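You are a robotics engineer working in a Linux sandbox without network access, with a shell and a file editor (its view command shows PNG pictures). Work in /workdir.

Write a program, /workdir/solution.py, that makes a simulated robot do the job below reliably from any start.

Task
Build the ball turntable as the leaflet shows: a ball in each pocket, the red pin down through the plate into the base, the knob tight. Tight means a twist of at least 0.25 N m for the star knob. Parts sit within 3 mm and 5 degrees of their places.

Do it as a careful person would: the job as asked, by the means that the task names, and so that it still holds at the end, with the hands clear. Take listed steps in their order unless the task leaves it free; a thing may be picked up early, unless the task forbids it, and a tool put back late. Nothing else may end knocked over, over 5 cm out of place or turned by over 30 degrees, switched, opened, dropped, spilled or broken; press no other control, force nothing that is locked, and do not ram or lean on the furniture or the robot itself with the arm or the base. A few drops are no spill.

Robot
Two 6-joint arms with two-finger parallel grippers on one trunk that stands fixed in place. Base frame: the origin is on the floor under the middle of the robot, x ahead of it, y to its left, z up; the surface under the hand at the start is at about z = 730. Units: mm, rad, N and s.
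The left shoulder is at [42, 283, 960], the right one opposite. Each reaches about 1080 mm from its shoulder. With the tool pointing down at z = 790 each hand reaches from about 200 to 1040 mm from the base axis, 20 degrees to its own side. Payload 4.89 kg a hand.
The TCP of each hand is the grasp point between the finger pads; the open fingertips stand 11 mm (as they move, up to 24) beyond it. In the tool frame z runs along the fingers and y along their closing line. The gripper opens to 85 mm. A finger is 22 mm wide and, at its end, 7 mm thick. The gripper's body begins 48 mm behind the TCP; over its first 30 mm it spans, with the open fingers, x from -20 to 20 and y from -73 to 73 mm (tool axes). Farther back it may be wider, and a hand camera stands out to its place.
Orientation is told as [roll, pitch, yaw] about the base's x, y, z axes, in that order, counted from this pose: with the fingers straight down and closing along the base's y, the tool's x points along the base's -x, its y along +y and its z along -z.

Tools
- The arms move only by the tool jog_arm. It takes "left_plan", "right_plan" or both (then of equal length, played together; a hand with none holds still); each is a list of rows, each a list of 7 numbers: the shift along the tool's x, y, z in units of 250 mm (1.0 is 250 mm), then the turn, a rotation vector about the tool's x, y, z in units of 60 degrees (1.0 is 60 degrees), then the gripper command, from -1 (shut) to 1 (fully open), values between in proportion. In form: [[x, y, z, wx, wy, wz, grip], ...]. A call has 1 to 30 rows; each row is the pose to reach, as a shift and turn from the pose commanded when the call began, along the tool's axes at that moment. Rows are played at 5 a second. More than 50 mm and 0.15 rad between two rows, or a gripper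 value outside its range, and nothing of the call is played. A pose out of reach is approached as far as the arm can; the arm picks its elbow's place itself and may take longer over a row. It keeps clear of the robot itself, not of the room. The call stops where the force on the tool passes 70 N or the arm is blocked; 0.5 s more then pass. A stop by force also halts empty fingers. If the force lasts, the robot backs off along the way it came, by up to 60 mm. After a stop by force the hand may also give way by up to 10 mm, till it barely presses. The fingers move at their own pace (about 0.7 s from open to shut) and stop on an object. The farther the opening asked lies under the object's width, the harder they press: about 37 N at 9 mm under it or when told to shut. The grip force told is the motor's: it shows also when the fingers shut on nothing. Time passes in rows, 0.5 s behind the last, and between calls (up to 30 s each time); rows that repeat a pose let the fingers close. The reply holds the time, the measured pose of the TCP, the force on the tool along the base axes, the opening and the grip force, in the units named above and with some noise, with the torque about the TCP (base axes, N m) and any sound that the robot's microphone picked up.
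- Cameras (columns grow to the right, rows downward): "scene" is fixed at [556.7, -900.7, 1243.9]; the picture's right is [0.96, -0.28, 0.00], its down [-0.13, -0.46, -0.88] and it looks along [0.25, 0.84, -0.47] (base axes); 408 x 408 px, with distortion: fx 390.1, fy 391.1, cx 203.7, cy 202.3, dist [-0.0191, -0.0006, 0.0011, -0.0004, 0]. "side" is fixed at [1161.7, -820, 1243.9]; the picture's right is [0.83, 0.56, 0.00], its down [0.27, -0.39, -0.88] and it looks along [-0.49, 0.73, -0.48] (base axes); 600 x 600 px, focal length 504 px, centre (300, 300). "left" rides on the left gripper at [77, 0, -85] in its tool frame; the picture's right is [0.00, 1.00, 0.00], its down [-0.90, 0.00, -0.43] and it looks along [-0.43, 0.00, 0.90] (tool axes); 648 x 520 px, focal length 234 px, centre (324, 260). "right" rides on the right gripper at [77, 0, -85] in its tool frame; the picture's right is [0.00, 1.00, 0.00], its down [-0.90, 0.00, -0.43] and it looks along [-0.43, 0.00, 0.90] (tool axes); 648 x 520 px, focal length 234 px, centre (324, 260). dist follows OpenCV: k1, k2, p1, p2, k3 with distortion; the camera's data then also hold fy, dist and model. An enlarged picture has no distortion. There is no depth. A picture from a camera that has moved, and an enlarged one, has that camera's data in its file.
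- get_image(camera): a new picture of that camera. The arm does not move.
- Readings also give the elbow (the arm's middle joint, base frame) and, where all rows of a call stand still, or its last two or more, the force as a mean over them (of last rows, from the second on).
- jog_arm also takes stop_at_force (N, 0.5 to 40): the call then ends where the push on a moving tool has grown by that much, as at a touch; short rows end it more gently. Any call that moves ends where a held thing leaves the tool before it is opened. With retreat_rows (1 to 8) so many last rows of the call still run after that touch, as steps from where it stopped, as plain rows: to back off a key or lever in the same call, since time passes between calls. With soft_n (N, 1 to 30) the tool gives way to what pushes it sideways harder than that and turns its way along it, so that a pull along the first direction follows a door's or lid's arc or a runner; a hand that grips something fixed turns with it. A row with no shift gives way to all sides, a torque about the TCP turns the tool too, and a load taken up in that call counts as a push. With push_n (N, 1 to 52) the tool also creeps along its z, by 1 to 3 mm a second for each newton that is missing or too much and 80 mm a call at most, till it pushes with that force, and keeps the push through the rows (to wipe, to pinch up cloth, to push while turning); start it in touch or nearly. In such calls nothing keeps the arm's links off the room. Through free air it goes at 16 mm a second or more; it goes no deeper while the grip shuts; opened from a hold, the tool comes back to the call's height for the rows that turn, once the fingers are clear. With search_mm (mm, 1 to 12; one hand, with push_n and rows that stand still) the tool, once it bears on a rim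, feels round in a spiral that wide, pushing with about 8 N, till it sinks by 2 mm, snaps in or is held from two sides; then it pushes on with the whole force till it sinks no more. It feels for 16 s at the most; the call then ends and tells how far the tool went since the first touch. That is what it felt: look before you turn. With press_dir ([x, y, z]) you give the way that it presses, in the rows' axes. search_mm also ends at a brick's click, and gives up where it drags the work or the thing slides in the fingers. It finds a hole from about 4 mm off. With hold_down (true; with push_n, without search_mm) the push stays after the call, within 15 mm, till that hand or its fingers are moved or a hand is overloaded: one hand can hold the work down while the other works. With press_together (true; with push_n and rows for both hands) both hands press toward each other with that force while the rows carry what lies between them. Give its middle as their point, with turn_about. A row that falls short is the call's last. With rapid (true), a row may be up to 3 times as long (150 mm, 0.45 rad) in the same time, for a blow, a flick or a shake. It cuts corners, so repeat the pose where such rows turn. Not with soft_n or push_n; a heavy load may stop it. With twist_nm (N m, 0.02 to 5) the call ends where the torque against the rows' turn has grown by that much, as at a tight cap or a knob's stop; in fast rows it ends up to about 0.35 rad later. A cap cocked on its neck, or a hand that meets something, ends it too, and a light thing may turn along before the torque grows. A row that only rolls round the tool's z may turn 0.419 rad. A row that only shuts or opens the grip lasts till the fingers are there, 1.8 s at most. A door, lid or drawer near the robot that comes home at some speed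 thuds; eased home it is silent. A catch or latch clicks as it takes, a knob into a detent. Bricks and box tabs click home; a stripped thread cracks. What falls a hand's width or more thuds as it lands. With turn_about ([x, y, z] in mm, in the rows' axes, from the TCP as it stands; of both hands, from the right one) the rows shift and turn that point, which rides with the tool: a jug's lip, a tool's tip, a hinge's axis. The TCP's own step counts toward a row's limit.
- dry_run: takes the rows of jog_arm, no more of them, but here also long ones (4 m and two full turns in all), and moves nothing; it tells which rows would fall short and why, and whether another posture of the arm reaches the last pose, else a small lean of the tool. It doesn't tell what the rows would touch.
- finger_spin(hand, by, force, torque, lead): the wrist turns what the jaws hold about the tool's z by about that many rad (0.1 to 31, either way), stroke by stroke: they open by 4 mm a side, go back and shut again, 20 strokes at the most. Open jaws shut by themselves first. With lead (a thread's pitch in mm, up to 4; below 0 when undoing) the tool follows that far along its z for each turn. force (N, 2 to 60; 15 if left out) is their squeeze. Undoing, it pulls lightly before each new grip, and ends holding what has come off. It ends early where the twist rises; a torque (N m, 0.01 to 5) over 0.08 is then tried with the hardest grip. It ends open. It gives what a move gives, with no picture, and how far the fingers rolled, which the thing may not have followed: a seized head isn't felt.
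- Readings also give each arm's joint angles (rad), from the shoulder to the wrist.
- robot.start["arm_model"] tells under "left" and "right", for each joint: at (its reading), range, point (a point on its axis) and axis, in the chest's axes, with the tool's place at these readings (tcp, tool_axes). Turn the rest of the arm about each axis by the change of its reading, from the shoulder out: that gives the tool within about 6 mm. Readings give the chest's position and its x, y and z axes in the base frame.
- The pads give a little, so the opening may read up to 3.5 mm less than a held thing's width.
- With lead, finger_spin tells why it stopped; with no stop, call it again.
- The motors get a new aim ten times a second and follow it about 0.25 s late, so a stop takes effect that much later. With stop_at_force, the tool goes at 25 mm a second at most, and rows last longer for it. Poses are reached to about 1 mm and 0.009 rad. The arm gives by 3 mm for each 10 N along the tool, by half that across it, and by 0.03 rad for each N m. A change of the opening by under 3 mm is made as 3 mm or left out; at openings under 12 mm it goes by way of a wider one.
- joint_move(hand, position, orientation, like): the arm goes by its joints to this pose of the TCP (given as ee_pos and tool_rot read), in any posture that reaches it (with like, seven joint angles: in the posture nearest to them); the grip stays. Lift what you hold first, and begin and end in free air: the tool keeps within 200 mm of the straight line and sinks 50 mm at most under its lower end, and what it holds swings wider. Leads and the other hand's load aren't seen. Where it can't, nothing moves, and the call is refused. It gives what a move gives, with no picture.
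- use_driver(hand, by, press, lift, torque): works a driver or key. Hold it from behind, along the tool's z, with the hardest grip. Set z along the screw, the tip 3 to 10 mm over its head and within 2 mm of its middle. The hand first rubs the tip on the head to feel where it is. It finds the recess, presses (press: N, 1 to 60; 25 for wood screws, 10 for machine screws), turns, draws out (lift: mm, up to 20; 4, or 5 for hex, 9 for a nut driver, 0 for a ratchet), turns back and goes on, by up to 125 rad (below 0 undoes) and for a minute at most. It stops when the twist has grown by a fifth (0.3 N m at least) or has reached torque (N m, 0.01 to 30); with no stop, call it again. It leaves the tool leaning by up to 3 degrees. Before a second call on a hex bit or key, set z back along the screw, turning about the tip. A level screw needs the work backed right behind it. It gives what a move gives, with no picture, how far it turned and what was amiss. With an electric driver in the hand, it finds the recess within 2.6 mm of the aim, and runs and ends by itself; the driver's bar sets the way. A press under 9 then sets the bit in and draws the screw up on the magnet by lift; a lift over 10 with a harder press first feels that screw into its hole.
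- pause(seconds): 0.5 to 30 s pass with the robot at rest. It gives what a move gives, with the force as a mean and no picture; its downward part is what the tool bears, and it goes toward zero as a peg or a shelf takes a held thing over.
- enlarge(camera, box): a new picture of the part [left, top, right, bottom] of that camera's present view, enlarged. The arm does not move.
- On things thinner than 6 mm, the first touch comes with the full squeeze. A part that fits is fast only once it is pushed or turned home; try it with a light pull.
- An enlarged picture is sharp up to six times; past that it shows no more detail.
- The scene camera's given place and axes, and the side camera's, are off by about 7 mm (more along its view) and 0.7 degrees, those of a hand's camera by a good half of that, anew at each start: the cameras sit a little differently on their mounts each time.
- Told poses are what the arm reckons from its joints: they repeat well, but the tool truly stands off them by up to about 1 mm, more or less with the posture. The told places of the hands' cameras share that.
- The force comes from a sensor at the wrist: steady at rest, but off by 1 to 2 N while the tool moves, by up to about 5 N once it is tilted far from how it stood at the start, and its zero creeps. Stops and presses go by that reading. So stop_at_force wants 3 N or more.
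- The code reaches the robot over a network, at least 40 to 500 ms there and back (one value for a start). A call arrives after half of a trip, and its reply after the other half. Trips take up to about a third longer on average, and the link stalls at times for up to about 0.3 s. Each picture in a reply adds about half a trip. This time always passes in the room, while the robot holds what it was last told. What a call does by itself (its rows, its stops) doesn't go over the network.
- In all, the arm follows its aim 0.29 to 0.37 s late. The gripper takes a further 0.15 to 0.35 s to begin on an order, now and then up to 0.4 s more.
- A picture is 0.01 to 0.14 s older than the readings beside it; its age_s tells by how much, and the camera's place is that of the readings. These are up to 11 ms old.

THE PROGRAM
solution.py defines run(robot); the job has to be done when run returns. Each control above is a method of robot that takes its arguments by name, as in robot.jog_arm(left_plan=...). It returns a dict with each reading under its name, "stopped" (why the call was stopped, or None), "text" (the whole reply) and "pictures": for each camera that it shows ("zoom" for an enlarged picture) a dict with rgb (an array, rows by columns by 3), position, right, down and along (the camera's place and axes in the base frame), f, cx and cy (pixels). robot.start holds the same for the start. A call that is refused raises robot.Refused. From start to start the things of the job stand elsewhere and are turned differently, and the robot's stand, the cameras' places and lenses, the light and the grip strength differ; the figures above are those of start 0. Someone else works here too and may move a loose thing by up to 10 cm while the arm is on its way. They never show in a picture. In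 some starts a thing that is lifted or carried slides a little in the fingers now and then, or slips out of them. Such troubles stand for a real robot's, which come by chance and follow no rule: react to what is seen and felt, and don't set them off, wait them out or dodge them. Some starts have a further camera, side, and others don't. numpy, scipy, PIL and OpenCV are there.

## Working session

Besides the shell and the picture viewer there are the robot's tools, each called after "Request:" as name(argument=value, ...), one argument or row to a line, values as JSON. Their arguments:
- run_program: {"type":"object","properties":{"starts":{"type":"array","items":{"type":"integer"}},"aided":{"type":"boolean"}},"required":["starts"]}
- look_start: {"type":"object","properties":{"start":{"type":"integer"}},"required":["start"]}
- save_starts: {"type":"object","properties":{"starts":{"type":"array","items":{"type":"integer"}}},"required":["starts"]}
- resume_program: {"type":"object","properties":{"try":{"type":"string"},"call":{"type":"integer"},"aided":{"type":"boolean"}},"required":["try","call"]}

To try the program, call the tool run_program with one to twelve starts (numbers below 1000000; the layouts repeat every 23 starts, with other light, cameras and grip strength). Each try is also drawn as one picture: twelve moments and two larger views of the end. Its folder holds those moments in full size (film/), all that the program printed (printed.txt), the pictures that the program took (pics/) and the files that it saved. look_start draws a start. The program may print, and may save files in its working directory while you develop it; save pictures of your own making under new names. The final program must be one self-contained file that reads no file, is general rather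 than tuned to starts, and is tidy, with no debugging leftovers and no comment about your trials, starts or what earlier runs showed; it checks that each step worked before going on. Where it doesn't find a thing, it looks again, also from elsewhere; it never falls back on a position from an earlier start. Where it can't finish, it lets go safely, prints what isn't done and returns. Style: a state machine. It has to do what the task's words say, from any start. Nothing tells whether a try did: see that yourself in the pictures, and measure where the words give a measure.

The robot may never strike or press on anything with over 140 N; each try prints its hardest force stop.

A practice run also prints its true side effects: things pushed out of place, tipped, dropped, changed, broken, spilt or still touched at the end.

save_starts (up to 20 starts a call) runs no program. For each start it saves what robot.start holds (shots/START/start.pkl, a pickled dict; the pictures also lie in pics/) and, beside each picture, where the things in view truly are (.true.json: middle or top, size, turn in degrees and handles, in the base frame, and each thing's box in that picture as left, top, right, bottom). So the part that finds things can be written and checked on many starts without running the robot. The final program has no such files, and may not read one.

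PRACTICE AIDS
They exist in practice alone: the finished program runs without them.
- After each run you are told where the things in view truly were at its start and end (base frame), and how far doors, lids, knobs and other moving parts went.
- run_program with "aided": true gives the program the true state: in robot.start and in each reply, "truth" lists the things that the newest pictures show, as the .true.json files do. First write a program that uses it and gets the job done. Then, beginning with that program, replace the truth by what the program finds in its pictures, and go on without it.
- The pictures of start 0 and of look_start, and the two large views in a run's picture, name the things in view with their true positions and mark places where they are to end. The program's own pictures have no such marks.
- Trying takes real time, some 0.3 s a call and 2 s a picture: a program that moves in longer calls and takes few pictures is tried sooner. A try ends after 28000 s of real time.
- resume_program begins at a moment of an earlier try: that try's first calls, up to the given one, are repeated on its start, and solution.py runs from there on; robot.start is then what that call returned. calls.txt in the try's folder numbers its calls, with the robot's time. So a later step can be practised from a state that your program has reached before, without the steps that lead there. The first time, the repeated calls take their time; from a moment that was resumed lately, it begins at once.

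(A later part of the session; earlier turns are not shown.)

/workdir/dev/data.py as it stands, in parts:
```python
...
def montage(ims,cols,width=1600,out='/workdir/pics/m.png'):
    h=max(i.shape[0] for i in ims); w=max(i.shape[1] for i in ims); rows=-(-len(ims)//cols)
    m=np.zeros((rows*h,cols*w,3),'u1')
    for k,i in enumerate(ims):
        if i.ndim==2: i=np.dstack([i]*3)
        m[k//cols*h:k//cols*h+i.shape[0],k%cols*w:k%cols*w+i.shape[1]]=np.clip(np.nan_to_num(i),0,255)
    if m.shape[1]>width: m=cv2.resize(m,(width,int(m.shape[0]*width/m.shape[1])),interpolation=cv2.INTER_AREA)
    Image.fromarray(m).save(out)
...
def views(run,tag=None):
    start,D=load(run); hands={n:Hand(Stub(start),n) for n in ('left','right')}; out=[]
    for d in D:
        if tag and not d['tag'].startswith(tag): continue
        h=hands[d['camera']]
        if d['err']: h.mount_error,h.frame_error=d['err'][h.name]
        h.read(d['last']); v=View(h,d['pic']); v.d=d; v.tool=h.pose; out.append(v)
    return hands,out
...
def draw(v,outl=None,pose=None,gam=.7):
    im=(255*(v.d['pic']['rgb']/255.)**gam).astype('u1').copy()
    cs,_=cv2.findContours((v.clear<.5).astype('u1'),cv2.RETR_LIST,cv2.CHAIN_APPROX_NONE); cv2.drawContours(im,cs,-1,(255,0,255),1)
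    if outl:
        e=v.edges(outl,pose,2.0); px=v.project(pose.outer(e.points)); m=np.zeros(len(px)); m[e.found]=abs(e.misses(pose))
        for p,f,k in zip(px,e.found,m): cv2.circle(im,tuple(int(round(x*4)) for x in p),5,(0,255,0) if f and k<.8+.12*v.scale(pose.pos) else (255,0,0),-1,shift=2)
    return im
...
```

```bash
cd /workdir && cat src/70_job.py
```

```text
# ---------------------------------------------------------------------------- the job

# Where each camera stands for the survey: ahead, to its own side, height, and the tool's lean.
SURVEY = [(645, 300, 1110, 10), (645, 60, 1110, 10), (800, 60, 1030, 16), (800, 300, 1030, 16)]
# Views of the base for the calibration: distance, then the wrist's roll, lean and aside in degrees.
CALIBRATION = [(195, -90, 0, 0), (280, -20, 0, 35), (210, 0, 35, 0), (240, 20, 0, -35), (195, 90, 0, 0)]
IN_HAND = np.array([2.0, 0.3, 2.0, 0.004, 0.04, 0.1])
THREAD_PITCH = 1.5
TIGHTENING_TORQUE = 0.6     # N m; the twist peaks higher than what stays, and 0.25 must stay
SETBACKS_A_STEP = 6


@dataclass
class Load:
    """A part in the fingers."""
    hand: Hand
    part: Part
    held: Pose          # in the tool's frame
    tries: int = 0

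    @property
    def thing(self):
        return Thing(self.part, self.hand.pose @ self.held)

    @property
    def gripped(self):
        return self.part.width - 5 < self.hand.width < self.part.width + 4.5

    def check(self):
        if not self.gripped:
            raise Setback(f"the fingers don't hold the {self.part.name}")

    def carry_height(self):
        return max(CRUISE, self.hand.pose.pos[2] + TABLE + SPINDLE_TOP + 10 - self.thing.pose.pos[2])

    def see(self):
        """Brings up to date how the part sits in the fingers, for it may have slid."""
        self.check()
        hand, part, guess = self.hand, self.part, self.thing.pose
        view = hand.look_at(guess.outer(np.outer([0, part.height], UP)), part.radius + 10)
        pose, support = fit(part.outlines, [view], guess, IN_HAND, 4.0, hand.pose.rot, part.grip_height)
        if part is not PIN and support > 0.5:
            self.held = hand.pose.inverse() @ pose

    def standing_at(self, foot):
        """The tool's pose, turned as little as may be, in which the part stands at `foot`."""
        rot = turn(swing((self.hand.aim @ self.held).axis, UP)) @ self.hand.aim.rot
        return Pose(foot - rot @ self.held.pos, rot)

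    def look_past(self, target, margin):
        view = self.hand.look_at(target, margin)
        view.hide(self.thing)
        return view


class Job:
    """The state machine. Each state is a method that returns the next state."""

    def __init__(self, robot):
        self.robot = robot
        self.hands = [Hand(robot, "left"), Hand(robot, "right")]
        self.bench = Bench()
        self.load = None
        self.surveys = 0
        self.setbacks = 0           # since the last step that worked
        self.done = set()           # the states without a part that have had their turn

    def run(self):
        state = self.survey
        while state:
            try:
                state = state()
            except (Setback, self.robot.Refused) as trouble:
                print(f"{state.__name__}: {trouble}")
                self.setbacks += 1
                if state == self.give_up:
                    return
                state = self.recover if self.setbacks < SETBACKS_A_STEP else self.give_up

    def plan(self):
        """The leaflet's steps in their order: parts to fit, and states."""
        return [CAGE, BALL, self.count_balls, PLATE, self.line_up_holes, PIN, WASHER, KNOB,
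                self.tighten, self.straighten_pin]

    def to_do(self):
        return [step for step in self.plan()
                if (self.bench.missing(step) if isinstance(step, Part) else step not in self.done)]

    def next_step(self):
        steps = self.to_do()
        if not steps:
            return self.finish
        return self.take if isinstance(steps[0], Part) else steps[0]

    def worked(self, state=None):
        self.setbacks = 0
        self.done.add(state)
        return self.next_step

    def fitter(self, part):
        return {CAGE: self.fit_disc, BALL: self.fit_ball, PLATE: self.fit_disc, PIN: self.fit_pin,
                WASHER: self.fit_washer, KNOB: self.start_knob}[part]

    def use(self, hand):
        """Gets the other arm out of the way."""
        for other in self.hands:
            if other is not hand:
                other.park()
        return hand

    def main_hand(self):
        """The hand that works on the spindle with its fingers straight down."""
        pose = Pose(self.bench.on_spindle(100.0), POINTING_DOWN)
        return max(self.hands, key=lambda hand: hand.spare_reach(pose))

    # -- looking round

    def survey(self):
        bench, views = self.bench, []
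        shift = 45.0 * heading(2.4 * self.surveys) * (self.surveys > 0)
        self.surveys += 1
        for hand in self.hands:
            self.use(hand).set_opening(FULL_OPENING)
            for ahead, aside, height, lean in SURVEY:
                rot = tool_rotation(0.0, lean * DEG)
                camera = shift + [ahead, np.sign(hand.shoulder[1]) * aside - 50.0, height]
                hand.travel(hand.within_reach(Pose(camera - rot @ CAMERA, rot)))
                views.append(hand.look([104, 0, 544, 353]))
        top = replace(PLATE, foot=PLATE_SEAT) if PLATE in bench.fitted else BASE
        scores = rim_scores(top, views)
        place = MAP[np.unravel_index(scores.argmax(), scores.shape)]
        if bench.base is None:
            if scores.max() < 0.1:
                raise Setback("no base in sight")
            bench.base = Thing(BASE, self.calibrate_cameras(upright(place)))
            for view in views:
                view.correct(view.hand.mount_error, view.hand.frame_error)
        else:
            bench.see_turntable(views, place)
        if CAGE in bench.fitted and PLATE not in bench.fitted:
            bench.see_pockets(self.pocket_views(self.main_hand()))
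        bench.see_table(views)
        return self.next_step

    def pocket_views(self, hand):
        """Two slanting views of the cage; between them they show every pocket."""
        self.use(hand)
        return [hand.inspect(self.bench.rims(), 5.0, 210.0, roll, 18 * DEG) for roll in (-0.8, 0.8)]

    def turntable_views(self, hand):
        """One view from the side and one from above, with the base's place brought up to date."""
        views = [hand.inspect(self.bench.rims(), 8.0, 220.0, lean=lean) for lean in (33 * DEG, 0.0)]
        self.bench.see_turntable(views)
        self.bench.see_mark(views[0])
        return views

    def calibrate_cameras(self, base):
        """Finds how the hand cameras sit, and brings both arms to one frame, that of the base."""
        common = None
        for hand in reversed(self.hands):
            self.use(hand)
            views = [hand.inspect(base.outer(BASE_TOP * UP), 90.0, distance, *np.radians(angles))
                     for distance, *angles in CALIBRATION]
            result = calibrate(hand, views, base)
            if result is None:
                raise Setback("the views of the base don't agree")
            mount_error, seen = result
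            common = at_height(seen.pos, TABLE) if common is None else common
            hand.set_errors(mount_error, hand.frame_error + seen.pos - common)
        return upright(common)

    # -- taking and putting down

    def take(self):
        """Takes the part that is due; one that can't go straight to its seat is moved first."""
        bench, part = self.bench, self.to_do()[0]
        things = sorted((thing for thing in bench.loose if thing.part is part), key=lambda t: -t.pose.pos[1])
        if not things:
            raise Setback(f"no {part.name} in sight")
        hands = [self.main_hand()] if part is KNOB else self.hands
        for thing in things:
            plan = plan_grip(hands, thing, bench.obstacles(but=thing), bench.seat(part), part is KNOB)
            if plan:
                self.pick_up(thing, *plan)
                return self.fitter(part)
        plan = plan_grip(self.hands, things[0], bench.obstacles(but=things[0]), bench.free_spot(part))
        if not plan:
            raise Setback(f"no way to take the {part.name}")
        self.setbacks += 1
        self.pick_up(things[0], *plan)
        return self.set_down

    def pick_up(self, thing, hand, pose):
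        """Looks closely, grips the thing and lifts it."""
        part = thing.part
        self.use(hand).opening = open_for(part)
        for height, radius in ((CRUISE, 12.0), (pose.pos[2] + max(12, part.height - part.grip_floor + 8), 4.0)):
            hand.travel(pose.raised_to(height), min(CRUISE, height))
            seen = locate(part, [hand.look_at(thing.middle, part.radius + 2 * radius)], thing.pose, radius)
            if seen.support < 0.35:
                raise Setback(f"the {part.name} is not where it was")
            spin = wrap(seen.pose.yaw - thing.pose.yaw, part.period) if part.period else 0.0
            moved = Pose(seen.pose.pos, turn(spin * UP) @ thing.pose.rot)
            pose, thing.pose = moved @ thing.pose.inverse() @ pose, moved
        if hand.move(pose.raised_to(height), pose, step=5.0, stop_at_force=5.0):
            raise Setback(f"the fingers met something over the {part.name}")
        hand.set_opening(0.0)
        load = Load(hand, part, hand.pose.inverse() @ thing.pose)
        load.held.pos[1] -= load.held.outer(part.grip_height * UP)[1]
        load.check()
        self.load = load
        self.bench.loose.remove(thing)
        hand.move(pose.shifted(8 * UP), step=8.0)

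    def hover(self, foot, preference=lambda pose: 0.0, stand_off=0.0):
        """Carries the load to above `foot`. Returns the pose in which to let it go."""
        load, hand = self.load, self.load.hand
        load.check()
        plan = plan_release(hand, load.part, load.held, [foot], self.bench.obstacles(), preference)
        if plan is None:
            raise Setback(f"no way to put the {load.part.name} down")
        height = load.carry_height()
        above = plan[1].raised_to(height)
        if stand_off:
            side = unit(at_height(above.rot[:, 1], 0.0))
            hand.travel(max((above.shifted(k * stand_off * side) for k in (-1, 1)),
                            key=lambda pose: min(hand.spare_reach(pose), 10) - 0.01 * apart(pose.pos, hand.aim.pos)), height, 30.0)
            self.bench.see_turntable([load.look_past(self.bench.on_spindle(BASE_TOP), 85.0)])
        hand.travel(hand.within_reach(above), height, 30.0)
        return plan[1]

    def lower(self, entry, bottom, force=8.0):
        """Lowers the load in through `entry` until its foot is at `bottom`."""
        load, hand = self.load, self.load.hand
        first, last = load.standing_at(entry), load.standing_at(bottom)
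        hand.move(first.shifted(4 * UP), step=8.0, stop_at_force=force)
        load.check()
        hand.move(last.shifted(-1.0 * UP), step=3.0, stop_at_force=force)
        load.check()
        short = hand.pose.pos[2] - last.pos[2]
        if short > 2.5:
            raise Setback(f"the {load.part.name} stops {short:.0f} mm short of its place")

    def let_go(self):
        """Opens the fingers and rises. Returns the hand and the thing that it left."""
        hand, thing = self.load.hand, self.load.thing
        self.load = None
        hand.set_opening(let_go_of(thing.part))
        hand.rise(max(CRUISE, hand.aim.pos[2] + 35))
        return hand, thing

    def set_down(self):
        """Stands the load on a bare place where it can be taken anew."""
        load, spot = self.load, self.bench.free_spot(self.load.part)
        self.hover(spot)
        if load.part is not BALL:
            load.see()
        load.hand.move(load.standing_at(spot + 12 * UP), step=20.0)
        load.hand.move(load.standing_at(spot - 2 * UP), step=2.5, stop_at_force=3.0)
        thing = self.let_go()[1]
        self.bench.loose.append(Thing(thing.part, upright(spot, thing.pose.yaw)))
        return self.next_step

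    # -- the steps of the leaflet

    def fit_disc(self):
        """The cage or the plate goes over the spindle."""
        bench, part = self.bench, self.load.part
        self.hover(bench.seat(part), stand_off=part.radius + 62)
        self.load.see()
        self.lower(bench.on_spindle(SPINDLE_TOP), bench.seat(part))
        return self.leave_seated()

    def leave_seated(self):
        """Lets go of the load on its seat, and checks that it stays there."""
        bench = self.bench
        hand, thing = self.let_go()
        part = thing.part
        bench.fitted[part] = Thing(part, upright(bench.seat(part), thing.pose.yaw))
        try:
            bench.see_fitted(part, [hand.inspect(bench.fitted[part].middle, part.radius + 15, roll=roll) for roll in (-0.5, 0.5)])
        except Setback:
            del bench.fitted[part]
            raise
        return self.worked()

    def fit_ball(self):
        bench, load, hand = self.bench, self.load, self.load.hand
        empty = sorted(set(range(len(POCKETS))) - bench.filled)
        plan = plan_release(hand, BALL, load.held, [bench.pocket(n) for n in empty], bench.obstacles())
        if plan is None:
            raise Setback("no way to put the ball down")
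        number, pose = empty[plan[0]], plan[1]
        planned = bench.pocket(number)
        hand.travel(hand.within_reach(pose.raised_to(CRUISE)), step=30.0)
        load.check()
        bench.see_cage([load.look_past(bench.seat(BALL), 70.0)])
        pose = pose.shifted(bench.pocket(number) - planned)
        hand.move(pose.shifted(45 * UP), step=20.0)
        hand.move(pose, step=5.0, stop_at_force=4.0)
        load.check()
        if hand.pose.pos[2] > pose.pos[2] + 9:
            raise Setback("the ball stops short of its pocket")
        self.let_go()
        if number not in bench.see_pockets([hand.look_at(bench.seat(BALL), 70.0)]):
            bench.see_pockets(self.pocket_views(hand))
        if number not in bench.filled:
            raise Setback("the ball is not in its pocket")
        return self.worked()

    def count_balls(self):
        """A last look at the pockets and at the base's hole, before the plate covers them."""
        bench, views = self.bench, self.pocket_views(self.main_hand())
        bench.see_turntable(views)
        bench.see_hole(views, bench.base, BASE_TOP)
        if len(bench.see_pockets(views) & bench.filled) < len(POCKETS):
            raise Setback("not every pocket shows a ball")
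        return self.worked(self.count_balls)

    def line_up_holes(self):
        """Turns the plate by its hub until its hole is over that of the base."""
        bench, hand = self.bench, self.use(self.main_hand())
        plate = bench.fitted[PLATE]
        hand.opening = open_for(PLATE)
        for _ in range(4):
            bench.see_hole(self.turntable_views(hand)[1:], plate, PLATE_DISC)
            angle = wrap(bench.base.pose.yaw - plate.pose.yaw)
            if abs(angle) < 1.0 * DEG:
                return self.worked(self.line_up_holes)
            point = plate.pose.pos + (PLATE.grip_floor + 1 + fingertip(PLATE.width)) * UP
            start, end = (Pose(point, tool_rotation(hand.outward(point) + k * angle / 2)) for k in (-1, 1))
            self.grip_in_place(hand, PLATE, start)
            hand.play(hand.line(start, end, 5.0, 0.08) + [end] * 3)
            hand.set_opening(let_go_of(PLATE))
            hand.rise()
        raise Setback("the holes don't line up")

    def grip_in_place(self, hand, part, pose):
        hand.opening = open_for(part)
        hand.travel(pose.raised_to(CRUISE + 10), CRUISE + 10)
        if hand.move(pose, step=5.0, stop_at_force=5.0):
            raise Setback(f"the fingers met something over the {part.name}")
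        hand.set_opening(0.0)
        Load(hand, part, pose).check()

    def fit_pin(self):
        bench, load, plate = self.bench, self.load, self.bench.fitted[PLATE]
        self.hover(bench.seat(PIN))
        load.see()
        views = [load.look_past(plate.pose.pos, 85.0)]
        bench.see_turntable(views)
        bench.see_hole(views, plate, PLATE_DISC)
        hole = plate.pose.outer(INDEX_HOLE + PLATE_DISC * UP)
        self.lower(hole, hole - 12 * UP)
        self.lower(bench.seat(PIN) + 10 * UP, bench.seat(PIN))
        return self.leave_seated()

    def fit_washer(self):
        bench, load = self.bench, self.load
        drop = (self.hover(bench.seat(WASHER)) @ load.held).pos[2] - bench.seat(WASHER)[2]
        load.see()
        bench.see_turntable([load.look_past(bench.seat(PLATE), 85.0)])
        self.lower(bench.on_spindle(SPINDLE_TOP), bench.seat(WASHER) + drop * UP)
        return self.leave_seated()

    def start_knob(self):
        """Sets the knob on the thread and turns it on until it holds."""
        bench, load, hand = self.bench, self.load, self.load.hand
        self.hover(bench.on_spindle(SPINDLE_TOP), lambda pose: 3 * (hand.posture(pose)[1] - 2.4) ** 2)
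        load.see()
        bench.see_turntable([load.look_past(bench.seat(PLATE), 85.0)])
        pose = load.standing_at(bench.on_spindle(SPINDLE_TOP))
        hand.move(pose.shifted(3 * UP), step=8.0)
        hand.move(pose.shifted(-9 * UP), step=1.5, stop_at_force=4.0)
        load.check()
        hand.play([Pose(hand.aim.pos, hand.aim.rot @ turn(angle * UP)) for angle in np.arange(0.15, 2.5, 0.15)], push_n=4.0)
        hand.play([Pose(hand.aim.pos, hand.aim.rot @ turn(angle * UP)) for angle in np.arange(0.15, 2.5, 0.15)], push_n=4.0)
        hand.play([hand.aim.shifted(2.5 * UP)] * 3)
        hand.play([hand.aim.shifted(-2 * UP)] * 3)
        bench.fitted[KNOB] = load.thing
        self.load = None
        return self.worked()

    def tighten(self):
        bench, hand = self.bench, self.main_hand()
        for _ in range(6):
            reply = self.robot.finger_spin(hand=hand.name, by=31.0, force=15.0, torque=TIGHTENING_TORQUE,
                                           lead=THREAD_PITCH)
            hand.follow(reply, lost_track=True)
            hand.opening = hand.width
            if reply["stopped"]:
                break
        hand.rise(CRUISE + 10)
        bench.fitted[KNOB] = bench.see_fitted(KNOB, [hand.inspect(bench.seat(KNOB) + 20 * UP, 35.0, lean=lean) for lean in (0.0, 35 * DEG)])
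        return self.worked(self.tighten)

    def straighten_pin(self):
        """The knob may have dragged the plate along and tilted the pin; the fingers set it upright."""
        bench, hand = self.bench, self.use(self.main_hand())
        for _ in range(4):
            views = self.turntable_views(hand)
            place = Pose(bench.seat(PIN), bench.base.pose.rot)
            pin = locate(PIN, views, place, 8.0, FREE)
            off = place.inner(pin.pose.outer(PIN.grip_height * UP)) - PIN.grip_height * UP
            print("pin off", off.round(1), round(pin.support, 2))
            if pin.support > 0.35 and length(off) < 1.6:
                return self.worked(self.straighten_pin)
            point = place.pos + (PIN.grip_floor + 1 + fingertip(PIN.width)) * UP
            self.grip_in_place(hand, PIN, Pose(point, tool_rotation(hand.outward(point) + wrap(place.yaw - hand.outward(point), np.pi))))
            hand.set_opening(let_go_of(PIN))
            hand.rise(CRUISE + 10)
        raise Setback("the pin doesn't stay upright")

    # -- ends and setbacks

    def recover(self):
        """Goes on with what a hand still holds; else gets the hands clear and looks afresh."""
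        reply = self.robot.pause(seconds=1.0)
        for hand in self.hands:
            hand.follow(reply, lost_track=False)
        load = self.load
        if load and load.gripped:
            load.tries += 1
            load.hand.rise(load.carry_height())
            return self.fitter(load.part) if load.tries < 3 else self.set_down
        self.clear_hands()
        return self.survey

    def clear_hands(self):
        self.load = None
        for hand in self.hands:
            if hand.opening < hand.width - 2:
                hand.set_opening(min(hand.width + 8, FULL_OPENING))
            hand.rise(CRUISE + 10)

    def finish(self):
        for hand in self.hands:
            hand.park()
        print("The turntable is built.")

    def give_up(self):
        names = [f"fit the {step.name}" if isinstance(step, Part) else step.__name__.replace("_", " ")
                 for step in self.to_do()]
        print("Not done: " + ", ".join(names))
        if self.load and self.load.gripped:
            self.set_down()
        self.clear_hands()
        for hand in self.hands:
            hand.park()


def run(robot):
    Job(robot).run()
```

```bash
cd /workdir && cat dev/hook.py dev/resume.py dev/data.py build.sh; cat dev/t_m.py
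```

```text
NAMES=dict(base='turntable base',cage='ball cage',plate='turntable plate',ball='steel ball',pin='index pin',washer='thrust washer',knob='star knob')
np.set_printoptions(suppress=True, precision=1, linewidth=200)
import sys, base64, builtins, traceback
PARTS = {p.name: p for p in (BASE, CAGE, PLATE, BALL, PIN, WASHER, KNOB)}
def flat(x, job):
    if isinstance(x, Part): return ('Part', x.name)
    if isinstance(x, Hand): return ('Hand', x.name)
    if isinstance(x, (Pose, Thing, Load, Bench)): return (type(x).__name__, {k: flat(v, job) for k, v in vars(x).items()})
    if isinstance(x, dict): return ('dict', [(flat(k, job), flat(v, job)) for k, v in x.items()])
    if isinstance(x, (list, set)): return (type(x).__name__, [flat(v, job) for v in x])
    if callable(x): return ('state', x.__name__)
    return ('v', x)
def unflat(x, job):
    k, v = x
    if k == 'Part': return PARTS[v]
    if k == 'Hand': return [h for h in job.hands if h.name == v][0]
    if k == 'dict': return {unflat(a, job): unflat(b, job) for a, b in v}
    if k in ('list', 'set'): return getattr(builtins, k)(unflat(a, job) for a in v)
    if k == 'state': return getattr(job, v, None)
    if k == 'v': return v
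    o = object.__new__(globals()[k]); o.__dict__.update({a: unflat(b, job) for a, b in v.items()}); return o
def run(robot):
    r = Recorder(robot); S = pickle.loads(zlib.decompress(base64.b64decode(SNAP))) if 'SNAP' in globals() else None
    if S: r.start = S['start']; r.n = S['n']
    pickle.dump(dict({k: v for k, v in r.start.items() if k != 'pictures'}, focals={n: r.start['pictures'][n]['f'] for n in ('left', 'right')}), r.f)
    job = Job(r); r.hands = job.hands; r.job = job
    def say(*a): print('#', *a, file=r.log, flush=True)
    r.say = say
    def true(thing):
        c = [t for t in (r.truth or []) if t['name'] == NAMES[thing.part.name]]
        t = min(c, key=lambda t: length(np.array(t['centre']) - thing.middle)) if c else None
        return t and (np.array(t['centre']) - thing.middle, t['tilt'], t['yaw'])
    def tilt(p): return round(np.degrees(np.arccos(min(1, p.axis[2]))), 1)
    g = globals(); loc, see, look = locate, Load.see, Hand.look
    def locate2(part, views, guess, radius, *a, **k):
        t = loc(part, views, guess, radius, *a, **k); who = sys._getframe(1).f_code.co_name
        if who not in ('find', '<listcomp>'): say('seen', who, part.name, t.pose.pos, 'moved', t.pose.pos - guess.pos, 'sup', round(t.support, 2), 'tilt', tilt(t.pose), 'truth-', true(t))
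        return t
    def see2(self, *a):
        old = self.thing; res = see(self, *a)
        say('held', self.part.name, 'fit-exp', self.thing.middle - old.middle, 'tilt', tilt(old.pose), tilt(self.thing.pose), 'truth-exp', true(old))
        return res
    def tagged(self, box):
        f = sys._getframe(1); names = []
        while f and len(names) < 4:
            if f.f_code.co_name not in ('look_at', 'run', '<module>', '<listcomp>', 'inspect', 'see2', 'wrapped'): names.append(f.f_code.co_name)
            f = f.f_back
        r.tag = '<'.join(n for n in names if not n.startswith('_')); return look(self, box)
    g['locate'], Load.see, Hand.look = locate2, see2, tagged
    def printed(*a): say('PRINT', *a); builtins.print(f'[{r.n}]', *[str(x)[:110] for x in a])
    g['print'] = lambda *a, **k: builtins.print(*a, **k) if k else printed(*a)
    snaps = open('snap.pkl', 'wb')
    start = dict({k: v for k, v in r.start.items() if k != 'truth'}, pictures={n: dict(rgb=np.broadcast_to(np.uint8(0), (520, 648, 1)), f=r.start['pictures'][n]['f']) for n in ('left', 'right')})
    def wrap_state(name):
        f = getattr(Job, name)
        def wrapped(self):
            say('STATE', name, r.n)
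            pickle.dump(dict(n=r.n, state=name, z=zlib.compress(pickle.dumps(dict(n=r.n, state=name, start=start, job={k: flat(v, job) for k, v in vars(job).items() if k not in ('robot', 'hands')},
                hands=[{k: flat(v, job) for k, v in vars(h).items() if k != 'robot'} for h in job.hands])))), snaps); snaps.flush()
            try: return f(self)
            finally:
                if name == 'survey': say('loose', [(t.part.name, [int(x) for x in t.pose.pos], round(float(t.support), 2), tilt(t.pose)) for t in job.bench.loose])
        wrapped.__name__ = name; setattr(Job, name, wrapped)
    for name in ('survey', 'take', 'set_down', 'fit_disc', 'fit_ball', 'count_balls', 'line_up_holes', 'fit_pin', 'fit_washer', 'start_knob', 'tighten', 'straighten_pin', 'recover', 'give_up', 'finish'):
        if hasattr(Job, name): wrap_state(name)
    if S:
        vars(job).update({k: unflat(v, job) for k, v in S['job'].items()})
        for h, d in zip(job.hands, S['hands']): vars(h).update({k: unflat(v, job) for k, v in d.items()})
        first = getattr(job, globals().get('STATE') or S['state'])
        def once(): del job.survey; return first
        job.survey = once
    if 'EXPERIMENT' in g: return EXPERIMENT(job, r, say)
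    job.run()
    say('END', [(t['name'].split()[-1], t['centre'], t['yaw'], t['tilt']) for t in (r.truth or [])])
# usage: resume.py RUN N [STATE] [extra.py]  -> builds solution.py that resumes from the snapshot at call N
import sys,pickle,base64,subprocess
f=open(f'/workdir/runs/{sys.argv[1]}/snap.pkl','rb'); S=None
while True:
    try: d=pickle.load(f)
    except Exception: break
    if d['n']==int(sys.argv[2]): S=S or d
print(S['state'])
extra=[a for a in sys.argv[3:] if a.endswith('.py')]; st=[a for a in sys.argv[3:] if not a.endswith('.py')]
open('/workdir/dev/snap_.py','w').write(f"SNAP='{base64.b64encode(S['z']).decode()}'\nSTATE={(st or [None])[0]!r}\n")
subprocess.run(['/workdir/build.sh','dev/snap_.py',*extra,'dev/hook.py'])
import pickle, numpy as np, cv2, glob
from PIL import Image
np.set_printoptions(suppress=True,precision=2,linewidth=200)
def load(run):
    f=open(f'/workdir/runs/{run}/data.pkl','rb'); start=pickle.load(f); out=[]
    while True:
        try: d=pickle.load(f)
        except Exception: break
        d['pic']['rgb']=cv2.imdecode(d['pic'].pop('png'),1); out.append(d)
    return start,out
def montage(ims,cols,width=1600,out='/workdir/pics/m.png'):
    h=max(i.shape[0] for i in ims); w=max(i.shape[1] for i in ims); rows=-(-len(ims)//cols)
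    m=np.zeros((rows*h,cols*w,3),'u1')
    for k,i in enumerate(ims):
        if i.ndim==2: i=np.dstack([i]*3)
        m[k//cols*h:k//cols*h+i.shape[0],k%cols*w:k%cols*w+i.shape[1]]=np.clip(np.nan_to_num(i),0,255)
    if m.shape[1]>width: m=cv2.resize(m,(width,int(m.shape[0]*width/m.shape[1])),interpolation=cv2.INTER_AREA)
    Image.fromarray(m).save(out)
import core
from core import *
class Stub:
    def __init__(s,start): s.start=dict(start,pictures={n:dict(rgb=np.zeros((520,648,3),'u1'),f=start.get('focals',{}).get(n,234.)) for n in ('left','right')})
def views(run,tag=None):
    start,D=load(run); hands={n:Hand(Stub(start),n) for n in ('left','right')}; out=[]
    for d in D:
        if tag and not d['tag'].startswith(tag): continue
        h=hands[d['camera']]
        if d['err']: h.mount_error,h.frame_error=d['err'][h.name]
        h.read(d['last']); v=View(h,d['pic']); v.d=d; v.tool=h.pose; out.append(v)
    return hands,out
def truths(vs):
    T={}
    for v in vs:
        for t in v.d['truth'] or []: T[(t['name'],tuple(t['centre']))]=t
    return list(T.values())
NAMES=dict(base='turntable base',cage='ball cage',plate='turntable plate',ball='steel ball',pin='index pin',washer='thrust washer',knob='star knob')
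def draw(v,outl=None,pose=None,gam=.7):
    im=(255*(v.d['pic']['rgb']/255.)**gam).astype('u1').copy()
    cs,_=cv2.findContours((v.clear<.5).astype('u1'),cv2.RETR_LIST,cv2.CHAIN_APPROX_NONE); cv2.drawContours(im,cs,-1,(255,0,255),1)
    if outl:
        e=v.edges(outl,pose,2.0); px=v.project(pose.outer(e.points)); m=np.zeros(len(px)); m[e.found]=abs(e.misses(pose))
        for p,f,k in zip(px,e.found,m): cv2.circle(im,tuple(int(round(x*4)) for x in p),5,(0,255,0) if f and k<.8+.12*v.scale(pose.pos) else (255,0,0),-1,shift=2)
    return im
def calibrated(run):
    hands,V=views(run); T=truths(V); B=[t for t in T if t['name']=='turntable base'][0]['centre']; first=None
    for n,h in hands.items():
        vs=[v for v in V if v.hand is h and v.d['tag']=='calib']
        m,b=calibrate(h,vs,upright([B[0]+3,B[1]-3,730]))
        if first is None: first=at_height(b.pos,730)
        h.set_errors(m,h.frame_error+b.pos-first)
        for v in V:
            if v.hand is h: v.correct(h.mount_error,h.frame_error)
    return hands,V,T,first

def say(*a): print(*a)
def surveys(run):
    """Lists of calibrated survey views."""
    if run.startswith('006'):
        hands,V,T,b=calibrated(run); return [[v for v in V if v.d['tag']=='survey']]
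    hands,V=views(run); err=V[-1].d['err']; S=[v for v in V if v.d['tag'].split('<')[0] in('survey','scan')]
    for v in S: v.correct(*err[v.hand.name])
    return [S[i:i+8] for i in range(0,len(S)-7,8)]
#!/bin/bash
cd /workdir; cat src/*.py > dev/core.py; cp dev/core.py solution.py
if [ -n "$1" ]; then cat dev/rec.py "$@" >> solution.py; fi
python3 -m py_compile solution.py
from data import *
hands,V=views('012_start3'); ims=[]
print([(v.d['n'],v.d['tag']) for v in V if 185<v.d['n']<216])
b=upright([850.9,-42.2,730],np.pi); p=upright([850.9,-42.2,769],(172-90)*DEG)
g=np.stack(np.meshgrid(np.arange(50,80,.1),np.arange(-10,10,.1),[0.]),-1)[:,:,0]
def patch(v,pose,pts):
    im=sample(v.rgb,v.project(pose.outer(pts)),0.); im=(255*(im/255)**.7).astype('u1').copy()
    for k in range(0,300,50): cv2.line(im,(k,0),(k,8),(0,255,255),1)
    for k in range(0,200,50): cv2.line(im,(0,k),(8,k),(0,255,255),1)
    return im
for v in V:
    if v.d['tag'].startswith('pocket_views<count'): ims.append(patch(v,b,g+20*UP))
    if v.d['n'] in(213,215): 
        ims.append(patch(v,p,g+8*UP))
        if v.d['n']==213: w=g.copy(); w[...,2]=g[...,0]-55; w[...,0]=75; ims.append(patch(v,b,w)); ims.append(patch(v,b,g+20*UP))
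montage(ims,3,1600)
```

View /workdir/start0/pics/000_scene.png

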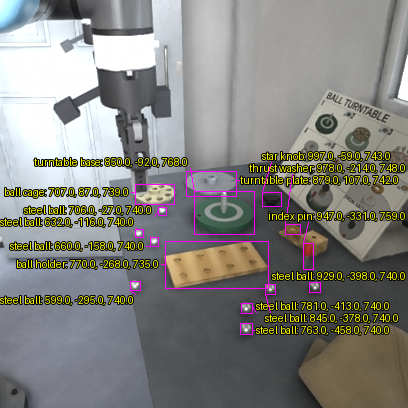

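View /workdir/pics/m.png

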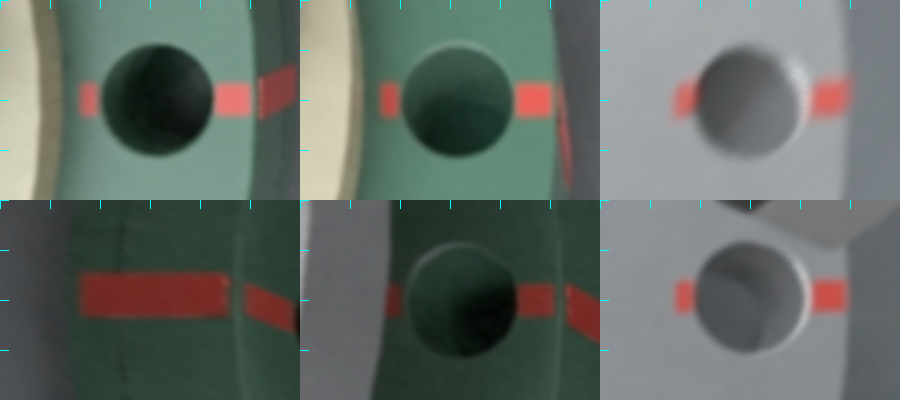

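```bash
cd /workdir && cat dev/rec.py; ls runs/012_start4; grep '^#' runs/012_start4/log.txt | cut -c1-220 | tail -70; nproc; free -g
```

```text
# ======== development hooks ========
import pickle, time, os, zlib
class Recorder:
    def __init__(s, robot):
        s.r = robot; s.start = robot.start; s.Refused = robot.Refused; s.n = 0; s.last = robot.start; s.tag = ''; s.h = 'right'
        s.log = open('log.txt', 'w'); s.f = open('data.pkl', 'wb'); s.truth = robot.start.get('truth'); s.t0 = time.time(); s.known = {}; s.rel = None
    def watch(s):
        load = s.job.load; held = None
        if load:
            c = [t for t in s.truth if t['name'] == NAMES[load.part.name]]
            h = load.hand; tool = Pose(np.array(s.last[h.name + '_ee_pos']) - h.frame_error, Rotation.from_euler('xyz', s.last[h.name + '_tool_rot']).as_matrix() @ POINTING_DOWN)
            if c:
                held = min(c, key=lambda t: length(t['centre'] - tool.pos)); rel = tool.inner(np.array(held['centre']))
                if s.rel is not None and s.rel[0] is load and length(rel - s.rel[1]) > 1.8: s.say('SLID', load.part.name, s.rel[1], '->', rel, held['centre'], 'tilt', held['tilt']); s.rel = None
                if s.rel is None or s.rel[0] is not load: s.rel = (load, rel)
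        for t in s.truth:
            c = np.array(t['centre']); old = s.known.setdefault(t['name'], [])
            if not old or min(length(c - o) for o in old) > 3:
                if t is not held and len(old) >= (8 if 'steel' in t['name'] else 1): s.say('MOVED', t['name'], t['centre'], t['yaw'], t['tilt'], 'last', old[-1] if 'steel' not in t['name'] else '')
                old.append(c)
    def __getattr__(s, name):
        def call(**kw):
            r = getattr(s.r, name)(**kw); s.n += 1
            if r.get('truth') is not None: s.truth = r['truth']
            opts = {k.replace('_plan', ''): (len(v) if k.endswith('plan') else v) for k, v in kw.items()}
            if 't' in r:
                s.last = r
                h = s.h = kw.get('hand') or ('left' if 'left_plan' in kw else 'right' if 'right_plan' in kw else s.h)
                extra = [l for l in r['text'].split('\n') if not l.startswith(('t:', 'left_', 'right_', 'chest', 'left joints', 'right joints', 'stopped'))]
                print(s.n, r['t'], name.replace('jog_arm', ''), opts, r[h + '_ee_pos'], r[h + '_tool_rot'], 'F', r[h + '_ft_force'], 'M', r[h + '_moment'], 'w', r[h + '_width'], r[h + '_grip_force'], r['stopped'] or '', *[e for e in extra if e != r['stopped']], file=s.log, flush=True)
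            else:
                print(s.n, name, s.tag, f'[{time.time() - s.t0:.0f}s]', file=s.log, flush=True)
            if r.get('truth') is not None: s.watch()
            load = s.job.load
            for k, p in (r.get('pictures') or {}).items():
                p = dict(p); p['png'] = cv2.imencode('.png', p.pop('rgb'))[1]
                pickle.dump(dict(n=s.n, tag=s.tag, camera=kw.get('camera'), pic=p, truth=r.get('truth'), last={k: v for k, v in s.last.items() if k not in ('pictures', 'truth', 'text')},
                                 err={h.name: (h.mount_error, h.frame_error) for h in s.hands}, load=load and (load.part.name, load.held.pos.copy(), load.held.rot.copy())), s.f); s.f.flush()
            return r
        return call
calls.txt
data.pkl
film
film.png
log.txt
pics
printed.txt
snap.pkl
solution.py
# STATE count_balls 307
# seen see_turntable base [849.7 -93.1 730. ] moved [-0.4 -0.1  0. ] sup 0.88 tilt 0.0 truth- (array([0.3, 0.1, 0. ]), 0, -90.0)
# seen see_cage cage [849.7 -93.1 750. ] moved [0.5 0.2 0. ] sup 0.61 tilt 0.0 truth- (array([1.3, 0.1, 0. ]), 0, 49.0)
# STATE take 311
# seen pick_up plate [862.  105.6 730. ] moved [-1.   0.1  0. ] sup 0.85 tilt 0.0 truth- (array([1. , 0.4, 0. ]), 0, 110.0)
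# seen pick_up plate [862.3 105.5 730. ] moved [ 0.3 -0.1  0. ] sup 0.74 tilt 0.0 truth- (array([0.7, 0.5, 0. ]), 0, 110.0)
# STATE fit_disc 319
# seen see_turntable base [849.6 -92.5 730. ] moved [-0.1  0.6  0. ] sup 0.86 tilt 0.0 truth- (array([ 0.4, -0.5,  0. ]), 0, -90.0)
# held plate fit-exp [-0.3  0.5 -0.2] tilt 0.2 0.3 truth-exp (array([-0.1,  1.5, -0.3]), 0, 97.0)
# seen see_fitted plate [849.8 -93.1 769.1] moved [ 0.2 -0.6  0.1] sup 0.84 tilt 0.3 truth- (array([ 1.3,  0.1, -0.1]), 0, 97.0)
# STATE line_up_holes 332
# seen see_turntable base [850.  -92.9 730. ] moved [ 0.4 -0.4  0. ] sup 0.75 tilt 0.0 truth- (array([0. , 0.9, 0. ]), 0, -90.0)
# MOVED steel ball [853.0, -51.0, 759.0] 106.0 4 last 
# MOVED steel ball [880.0, -65.0, 759.0] 67.0 16 last 
# MOVED steel ball [809.0, -90.0, 759.0] 142.0 12 last 
# MOVED steel ball [878.0, -123.0, 759.0] -111.0 6 last 
# MOVED steel ball [848.0, -133.0, 759.0] -7.0 5 last 
# MOVED steel ball [823.0, -62.0, 759.0] -23.0 11 last 
# MOVED steel ball [891.0, -94.0, 759.0] 112.0 7 last 
# MOVED steel ball [819.0, -120.0, 759.0] 131.0 11 last 
# seen see_turntable base [849.6 -93.5 730. ] moved [-0.4 -0.6  0. ] sup 0.85 tilt 0.0 truth- (array([0.4, 0.5, 0. ]), 0, -90.0)
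# seen see_turntable base [849.7 -93.5 730. ] moved [ 0.1 -0.   0. ] sup 0.74 tilt 0.0 truth- (array([0.3, 0.5, 0. ]), 0, -90.0)
# STATE take 361
# seen pick_up pin [986.9 -60.1 730. ] moved [-0.5 -0.1  0. ] sup 0.72 tilt 0.0 truth- (array([ 1.1,  1.1, -0.3]), 0, 143.0)
# seen pick_up pin [986.7 -60.1 730. ] moved [-0.2  0.   0. ] sup 0.72 tilt 0.0 truth- (array([ 1.3,  1.1, -0.3]), 0, 143.0)
# STATE fit_pin 368
# held pin fit-exp [0. 0. 0.] tilt 0.1 0.1 truth-exp (array([ 1.8, -0.1,  0.2]), 1, 136.0)
# seen see_turntable base [849.7 -93.5 730. ] moved [ 0.1 -0.1  0. ] sup 0.88 tilt 0.0 truth- (array([0.3, 0.5, 0. ]), 0, -90.0)
# seen see_fitted pin [785.5 -92.4 740.6] moved [ 1.   0.5 -1.4] sup 0.65 tilt 1.0 truth- (array([0. , 0.6, 0.1]), 0, 135.0)
# STATE take 382
# seen pick_up washer [ 921.7 -268.6  746. ] moved [-1.4  0.3  0. ] sup 0.55 tilt 0.0 truth- (array([0.3, 0.6, 0. ]), 0, -9.0)
# seen pick_up washer [ 921.7 -268.6  746. ] moved [-0. -0.  0.] sup 0.67 tilt 0.0 truth- (array([0.3, 0.6, 0. ]), 0, -9.0)
# STATE fit_washer 389
# SLID washer [-0.9 -0.6 20.8] -> [-10.2 -88.6 115.6] [923.0, -233.0, 736.0] tilt 168
# MOVED pin block [920.0, -301.0, 745.0] -101.0 0 last [ 918. -297.  745.]
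# PRINT fit_washer: the right arm was stopped: stopped in row 9 (right hand): the held thing left the tool; the commanded pose is now the measured one
# STATE recover 390
# STATE survey 393
# seen see_turntable base [850.2 -93.3 730. ] moved [0.2 0.7 0. ] sup 0.81 tilt 0.0 truth- None
# loose [('knob', [899, -411, 730], 0.74, np.float64(0.0))]
# STATE take 413
# PRINT take: no washer in sight
# STATE recover 413
# STATE survey 414
# seen see_turntable base [850.  -93.3 730. ] moved [-0.   0.7  0. ] sup 0.78 tilt 0.0 truth- (array([0. , 0.3, 0. ]), 0, -90.0)
# loose [('knob', [899, -411, 730], 0.75, np.float64(0.0))]
# STATE take 434
# PRINT take: no washer in sight
# STATE recover 434
# STATE survey 435
# seen see_turntable base [850.  -93.3 730. ] moved [-0.   0.7  0. ] sup 0.77 tilt 0.0 truth- None
# loose [('knob', [899, -411, 730], 0.77, np.float64(0.0))]
# STATE take 455
# PRINT take: no washer in sight
# STATE recover 455
# STATE survey 456
# seen see_turntable base [850.2 -93.2 730. ] moved [0.2 0.8 0. ] sup 0.82 tilt 0.0 truth- None
# loose [('knob', [899, -411, 730], 0.7, np.float64(0.0))]
# STATE take 476
# PRINT take: no washer in sight
# STATE recover 476
# STATE survey 477
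# seen see_turntable base [849.9 -93.3 730. ] moved [-0.1  0.7  0. ] sup 0.71 tilt 0.0 truth- (array([0.1, 0.3, 0. ]), 0, -90.0)
# loose [('washer', [914, -227, 746], 0.33, np.float64(0.0)), ('knob', [899, -411, 730], 0.7, np.float64(0.0))]
# STATE take 497
# seen pick_up washer [ 918.2 -229.8  746. ] moved [ 3.5 -2.   0. ] sup 0.08 tilt 0.0 truth- (array([  4.8,  -3.2, -12. ]), 168, 86.0)
# PRINT take: the washer is not where it was
# STATE give_up 499
# PRINT Not done: fit the washer, fit the knob, tighten, straighten pin
# END [('cage', [850.0, -92.0, 759.0], 134.0, 0), ('ball', [851.0, -51.0, 759.0], 107.0, 15), ('ball', [879.0, -64.0, 759.0], 69.0, 23), ('ball', [809.0, -92.0, 759.0], 141.0, 14), ('ball', [879.0, -122.0, 759.0], -109.0
2
               total        used        free      shared  buff/cache   available
Mem:               3           0           3           0           0           3
Swap:              0           0           0
```

```bash
cd /workdir && grep -n -A16 'STATE take 382' runs/012_start4/log.txt | cut -c1-260; sed -n '380,392p' runs/012_start4/calls.txt | cut -c1-400; cat runs/012_start4/printed.txt | head -30
```

```text
515:# STATE take 382
516-383 737.5  {'right': 7} [923.4, -269.6, 849.3] [0.002, -0.004, 0.717] F [0.0, -0.2, 0.3] M [0.01, 0.02, -0.02] w 53.5 0.0 
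517-384 enlarge pick_up<take [808s]
518-# seen pick_up washer [ 921.7 -268.6  746. ] moved [-1.4  0.3  0. ] sup 0.55 tilt 0.0 truth- (array([0.3, 0.6, 0. ]), 0, -9.0)
519-385 739.1  {'right': 3} [921.7, -268.2, 786.9] [0.0, -0.004, 0.719] F [0.2, -0.3, 0.5] M [0.04, 0.04, -0.01] w 53.5 0.2 
520-386 enlarge pick_up<take [809s]
521-# seen pick_up washer [ 921.7 -268.6  746. ] moved [-0. -0.  0.] sup 0.67 tilt 0.0 truth- (array([0.3, 0.6, 0. ]), 0, -9.0)
522-387 741.6  {'right': 8, 'stop_at_force': 5.0} [921.7, -268.4, 767.3] [0.0, -0.004, 0.719] F [0.4, 0.0, 0.5] M [-0.02, 0.06, 0.0] w 53.5 0.1 
523-388 743.6  {'right': 4} [921.8, -268.4, 767.4] [0.0, -0.004, 0.719] F [0.4, -0.3, 0.8] M [0.02, 0.05, 0.0] w 35.3 26.5 
524-389 744.7  {'right': 2} [921.9, -268.2, 774.6] [0.0, -0.004, 0.719] F [1.2, -0.1, 0.4] M [0.02, 0.18, -0.02] w 35.3 27.1 
525-# STATE fit_washer 389
526-390 747.1  {'right': 12} [875.8, -156.1, 849.6] [-0.009, 0.002, 0.44] F [0.4, -0.6, 0.7] M [0.1, 0.07, -0.02] w 0.0 20.8 stopped in row 9 (right hand): the held thing left the tool; the commanded pose is now the measured one
527-# SLID washer [-0.9 -0.6 20.8] -> [-10.2 -88.6 115.6] [923.0, -233.0, 736.0] tilt 168
528-# MOVED pin block [920.0, -301.0, 745.0] -101.0 0 last [ 918. -297.  745.]
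529-# PRINT fit_washer: the right arm was stopped: stopped in row 9 (right hand): the held thing left the tool; the commanded pose is now the measured one
530-# STATE recover 390
531-391 748.8 pause {'seconds': 1.0} [875.9, -156.0, 849.8] [-0.007, 0.002, 0.44] F [0.5, -0.6, 0.2] M [0.08, 0.07, -0.01] w 0.0 20.1 
380 732.1 s enlarge
381 734.7 s jog_arm
382 734.8 s enlarge
383 737.5 s jog_arm
384 737.6 s enlarge
385 739.1 s jog_arm
386 739.2 s enlarge
387 741.6 s jog_arm
388 743.6 s jog_arm
389 744.7 s jog_arm
390 747.1 s jog_arm
391 748.8 s pause
392 750.0 s jog_arm
[82] take: the ball is not where it was
[113] take: the ball is not where it was
[234] take: the ball is not where it was
[265] take: the ball is not where it was
[390] fit_washer: the right arm was stopped: stopped in row 9 (right hand): the held thing left the tool; the comman
[413] take: no washer in sight
[434] take: no washer in sight
[455] take: no washer in sight
[476] take: no washer in sight
[499] take: the washer is not where it was
[499] Not done: fit the washer, fit the knob, tighten, straighten pin
```

```bash
cd /workdir && cat > dev/t_w2.py <<'E'
from data import *
hands,V=views('012_start4')
ims=[]
for v in V:
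    if 382<v.d['n']<392 or 497<v.d['n']<500: print(v.d['n'],v.d['tag']); ims.append(draw(v))
montage(ims,3,1600)
E
cd dev && python3 t_w2.py
```

```text
384 pick_up<take
386 pick_up<take
499 pick_up<take
```

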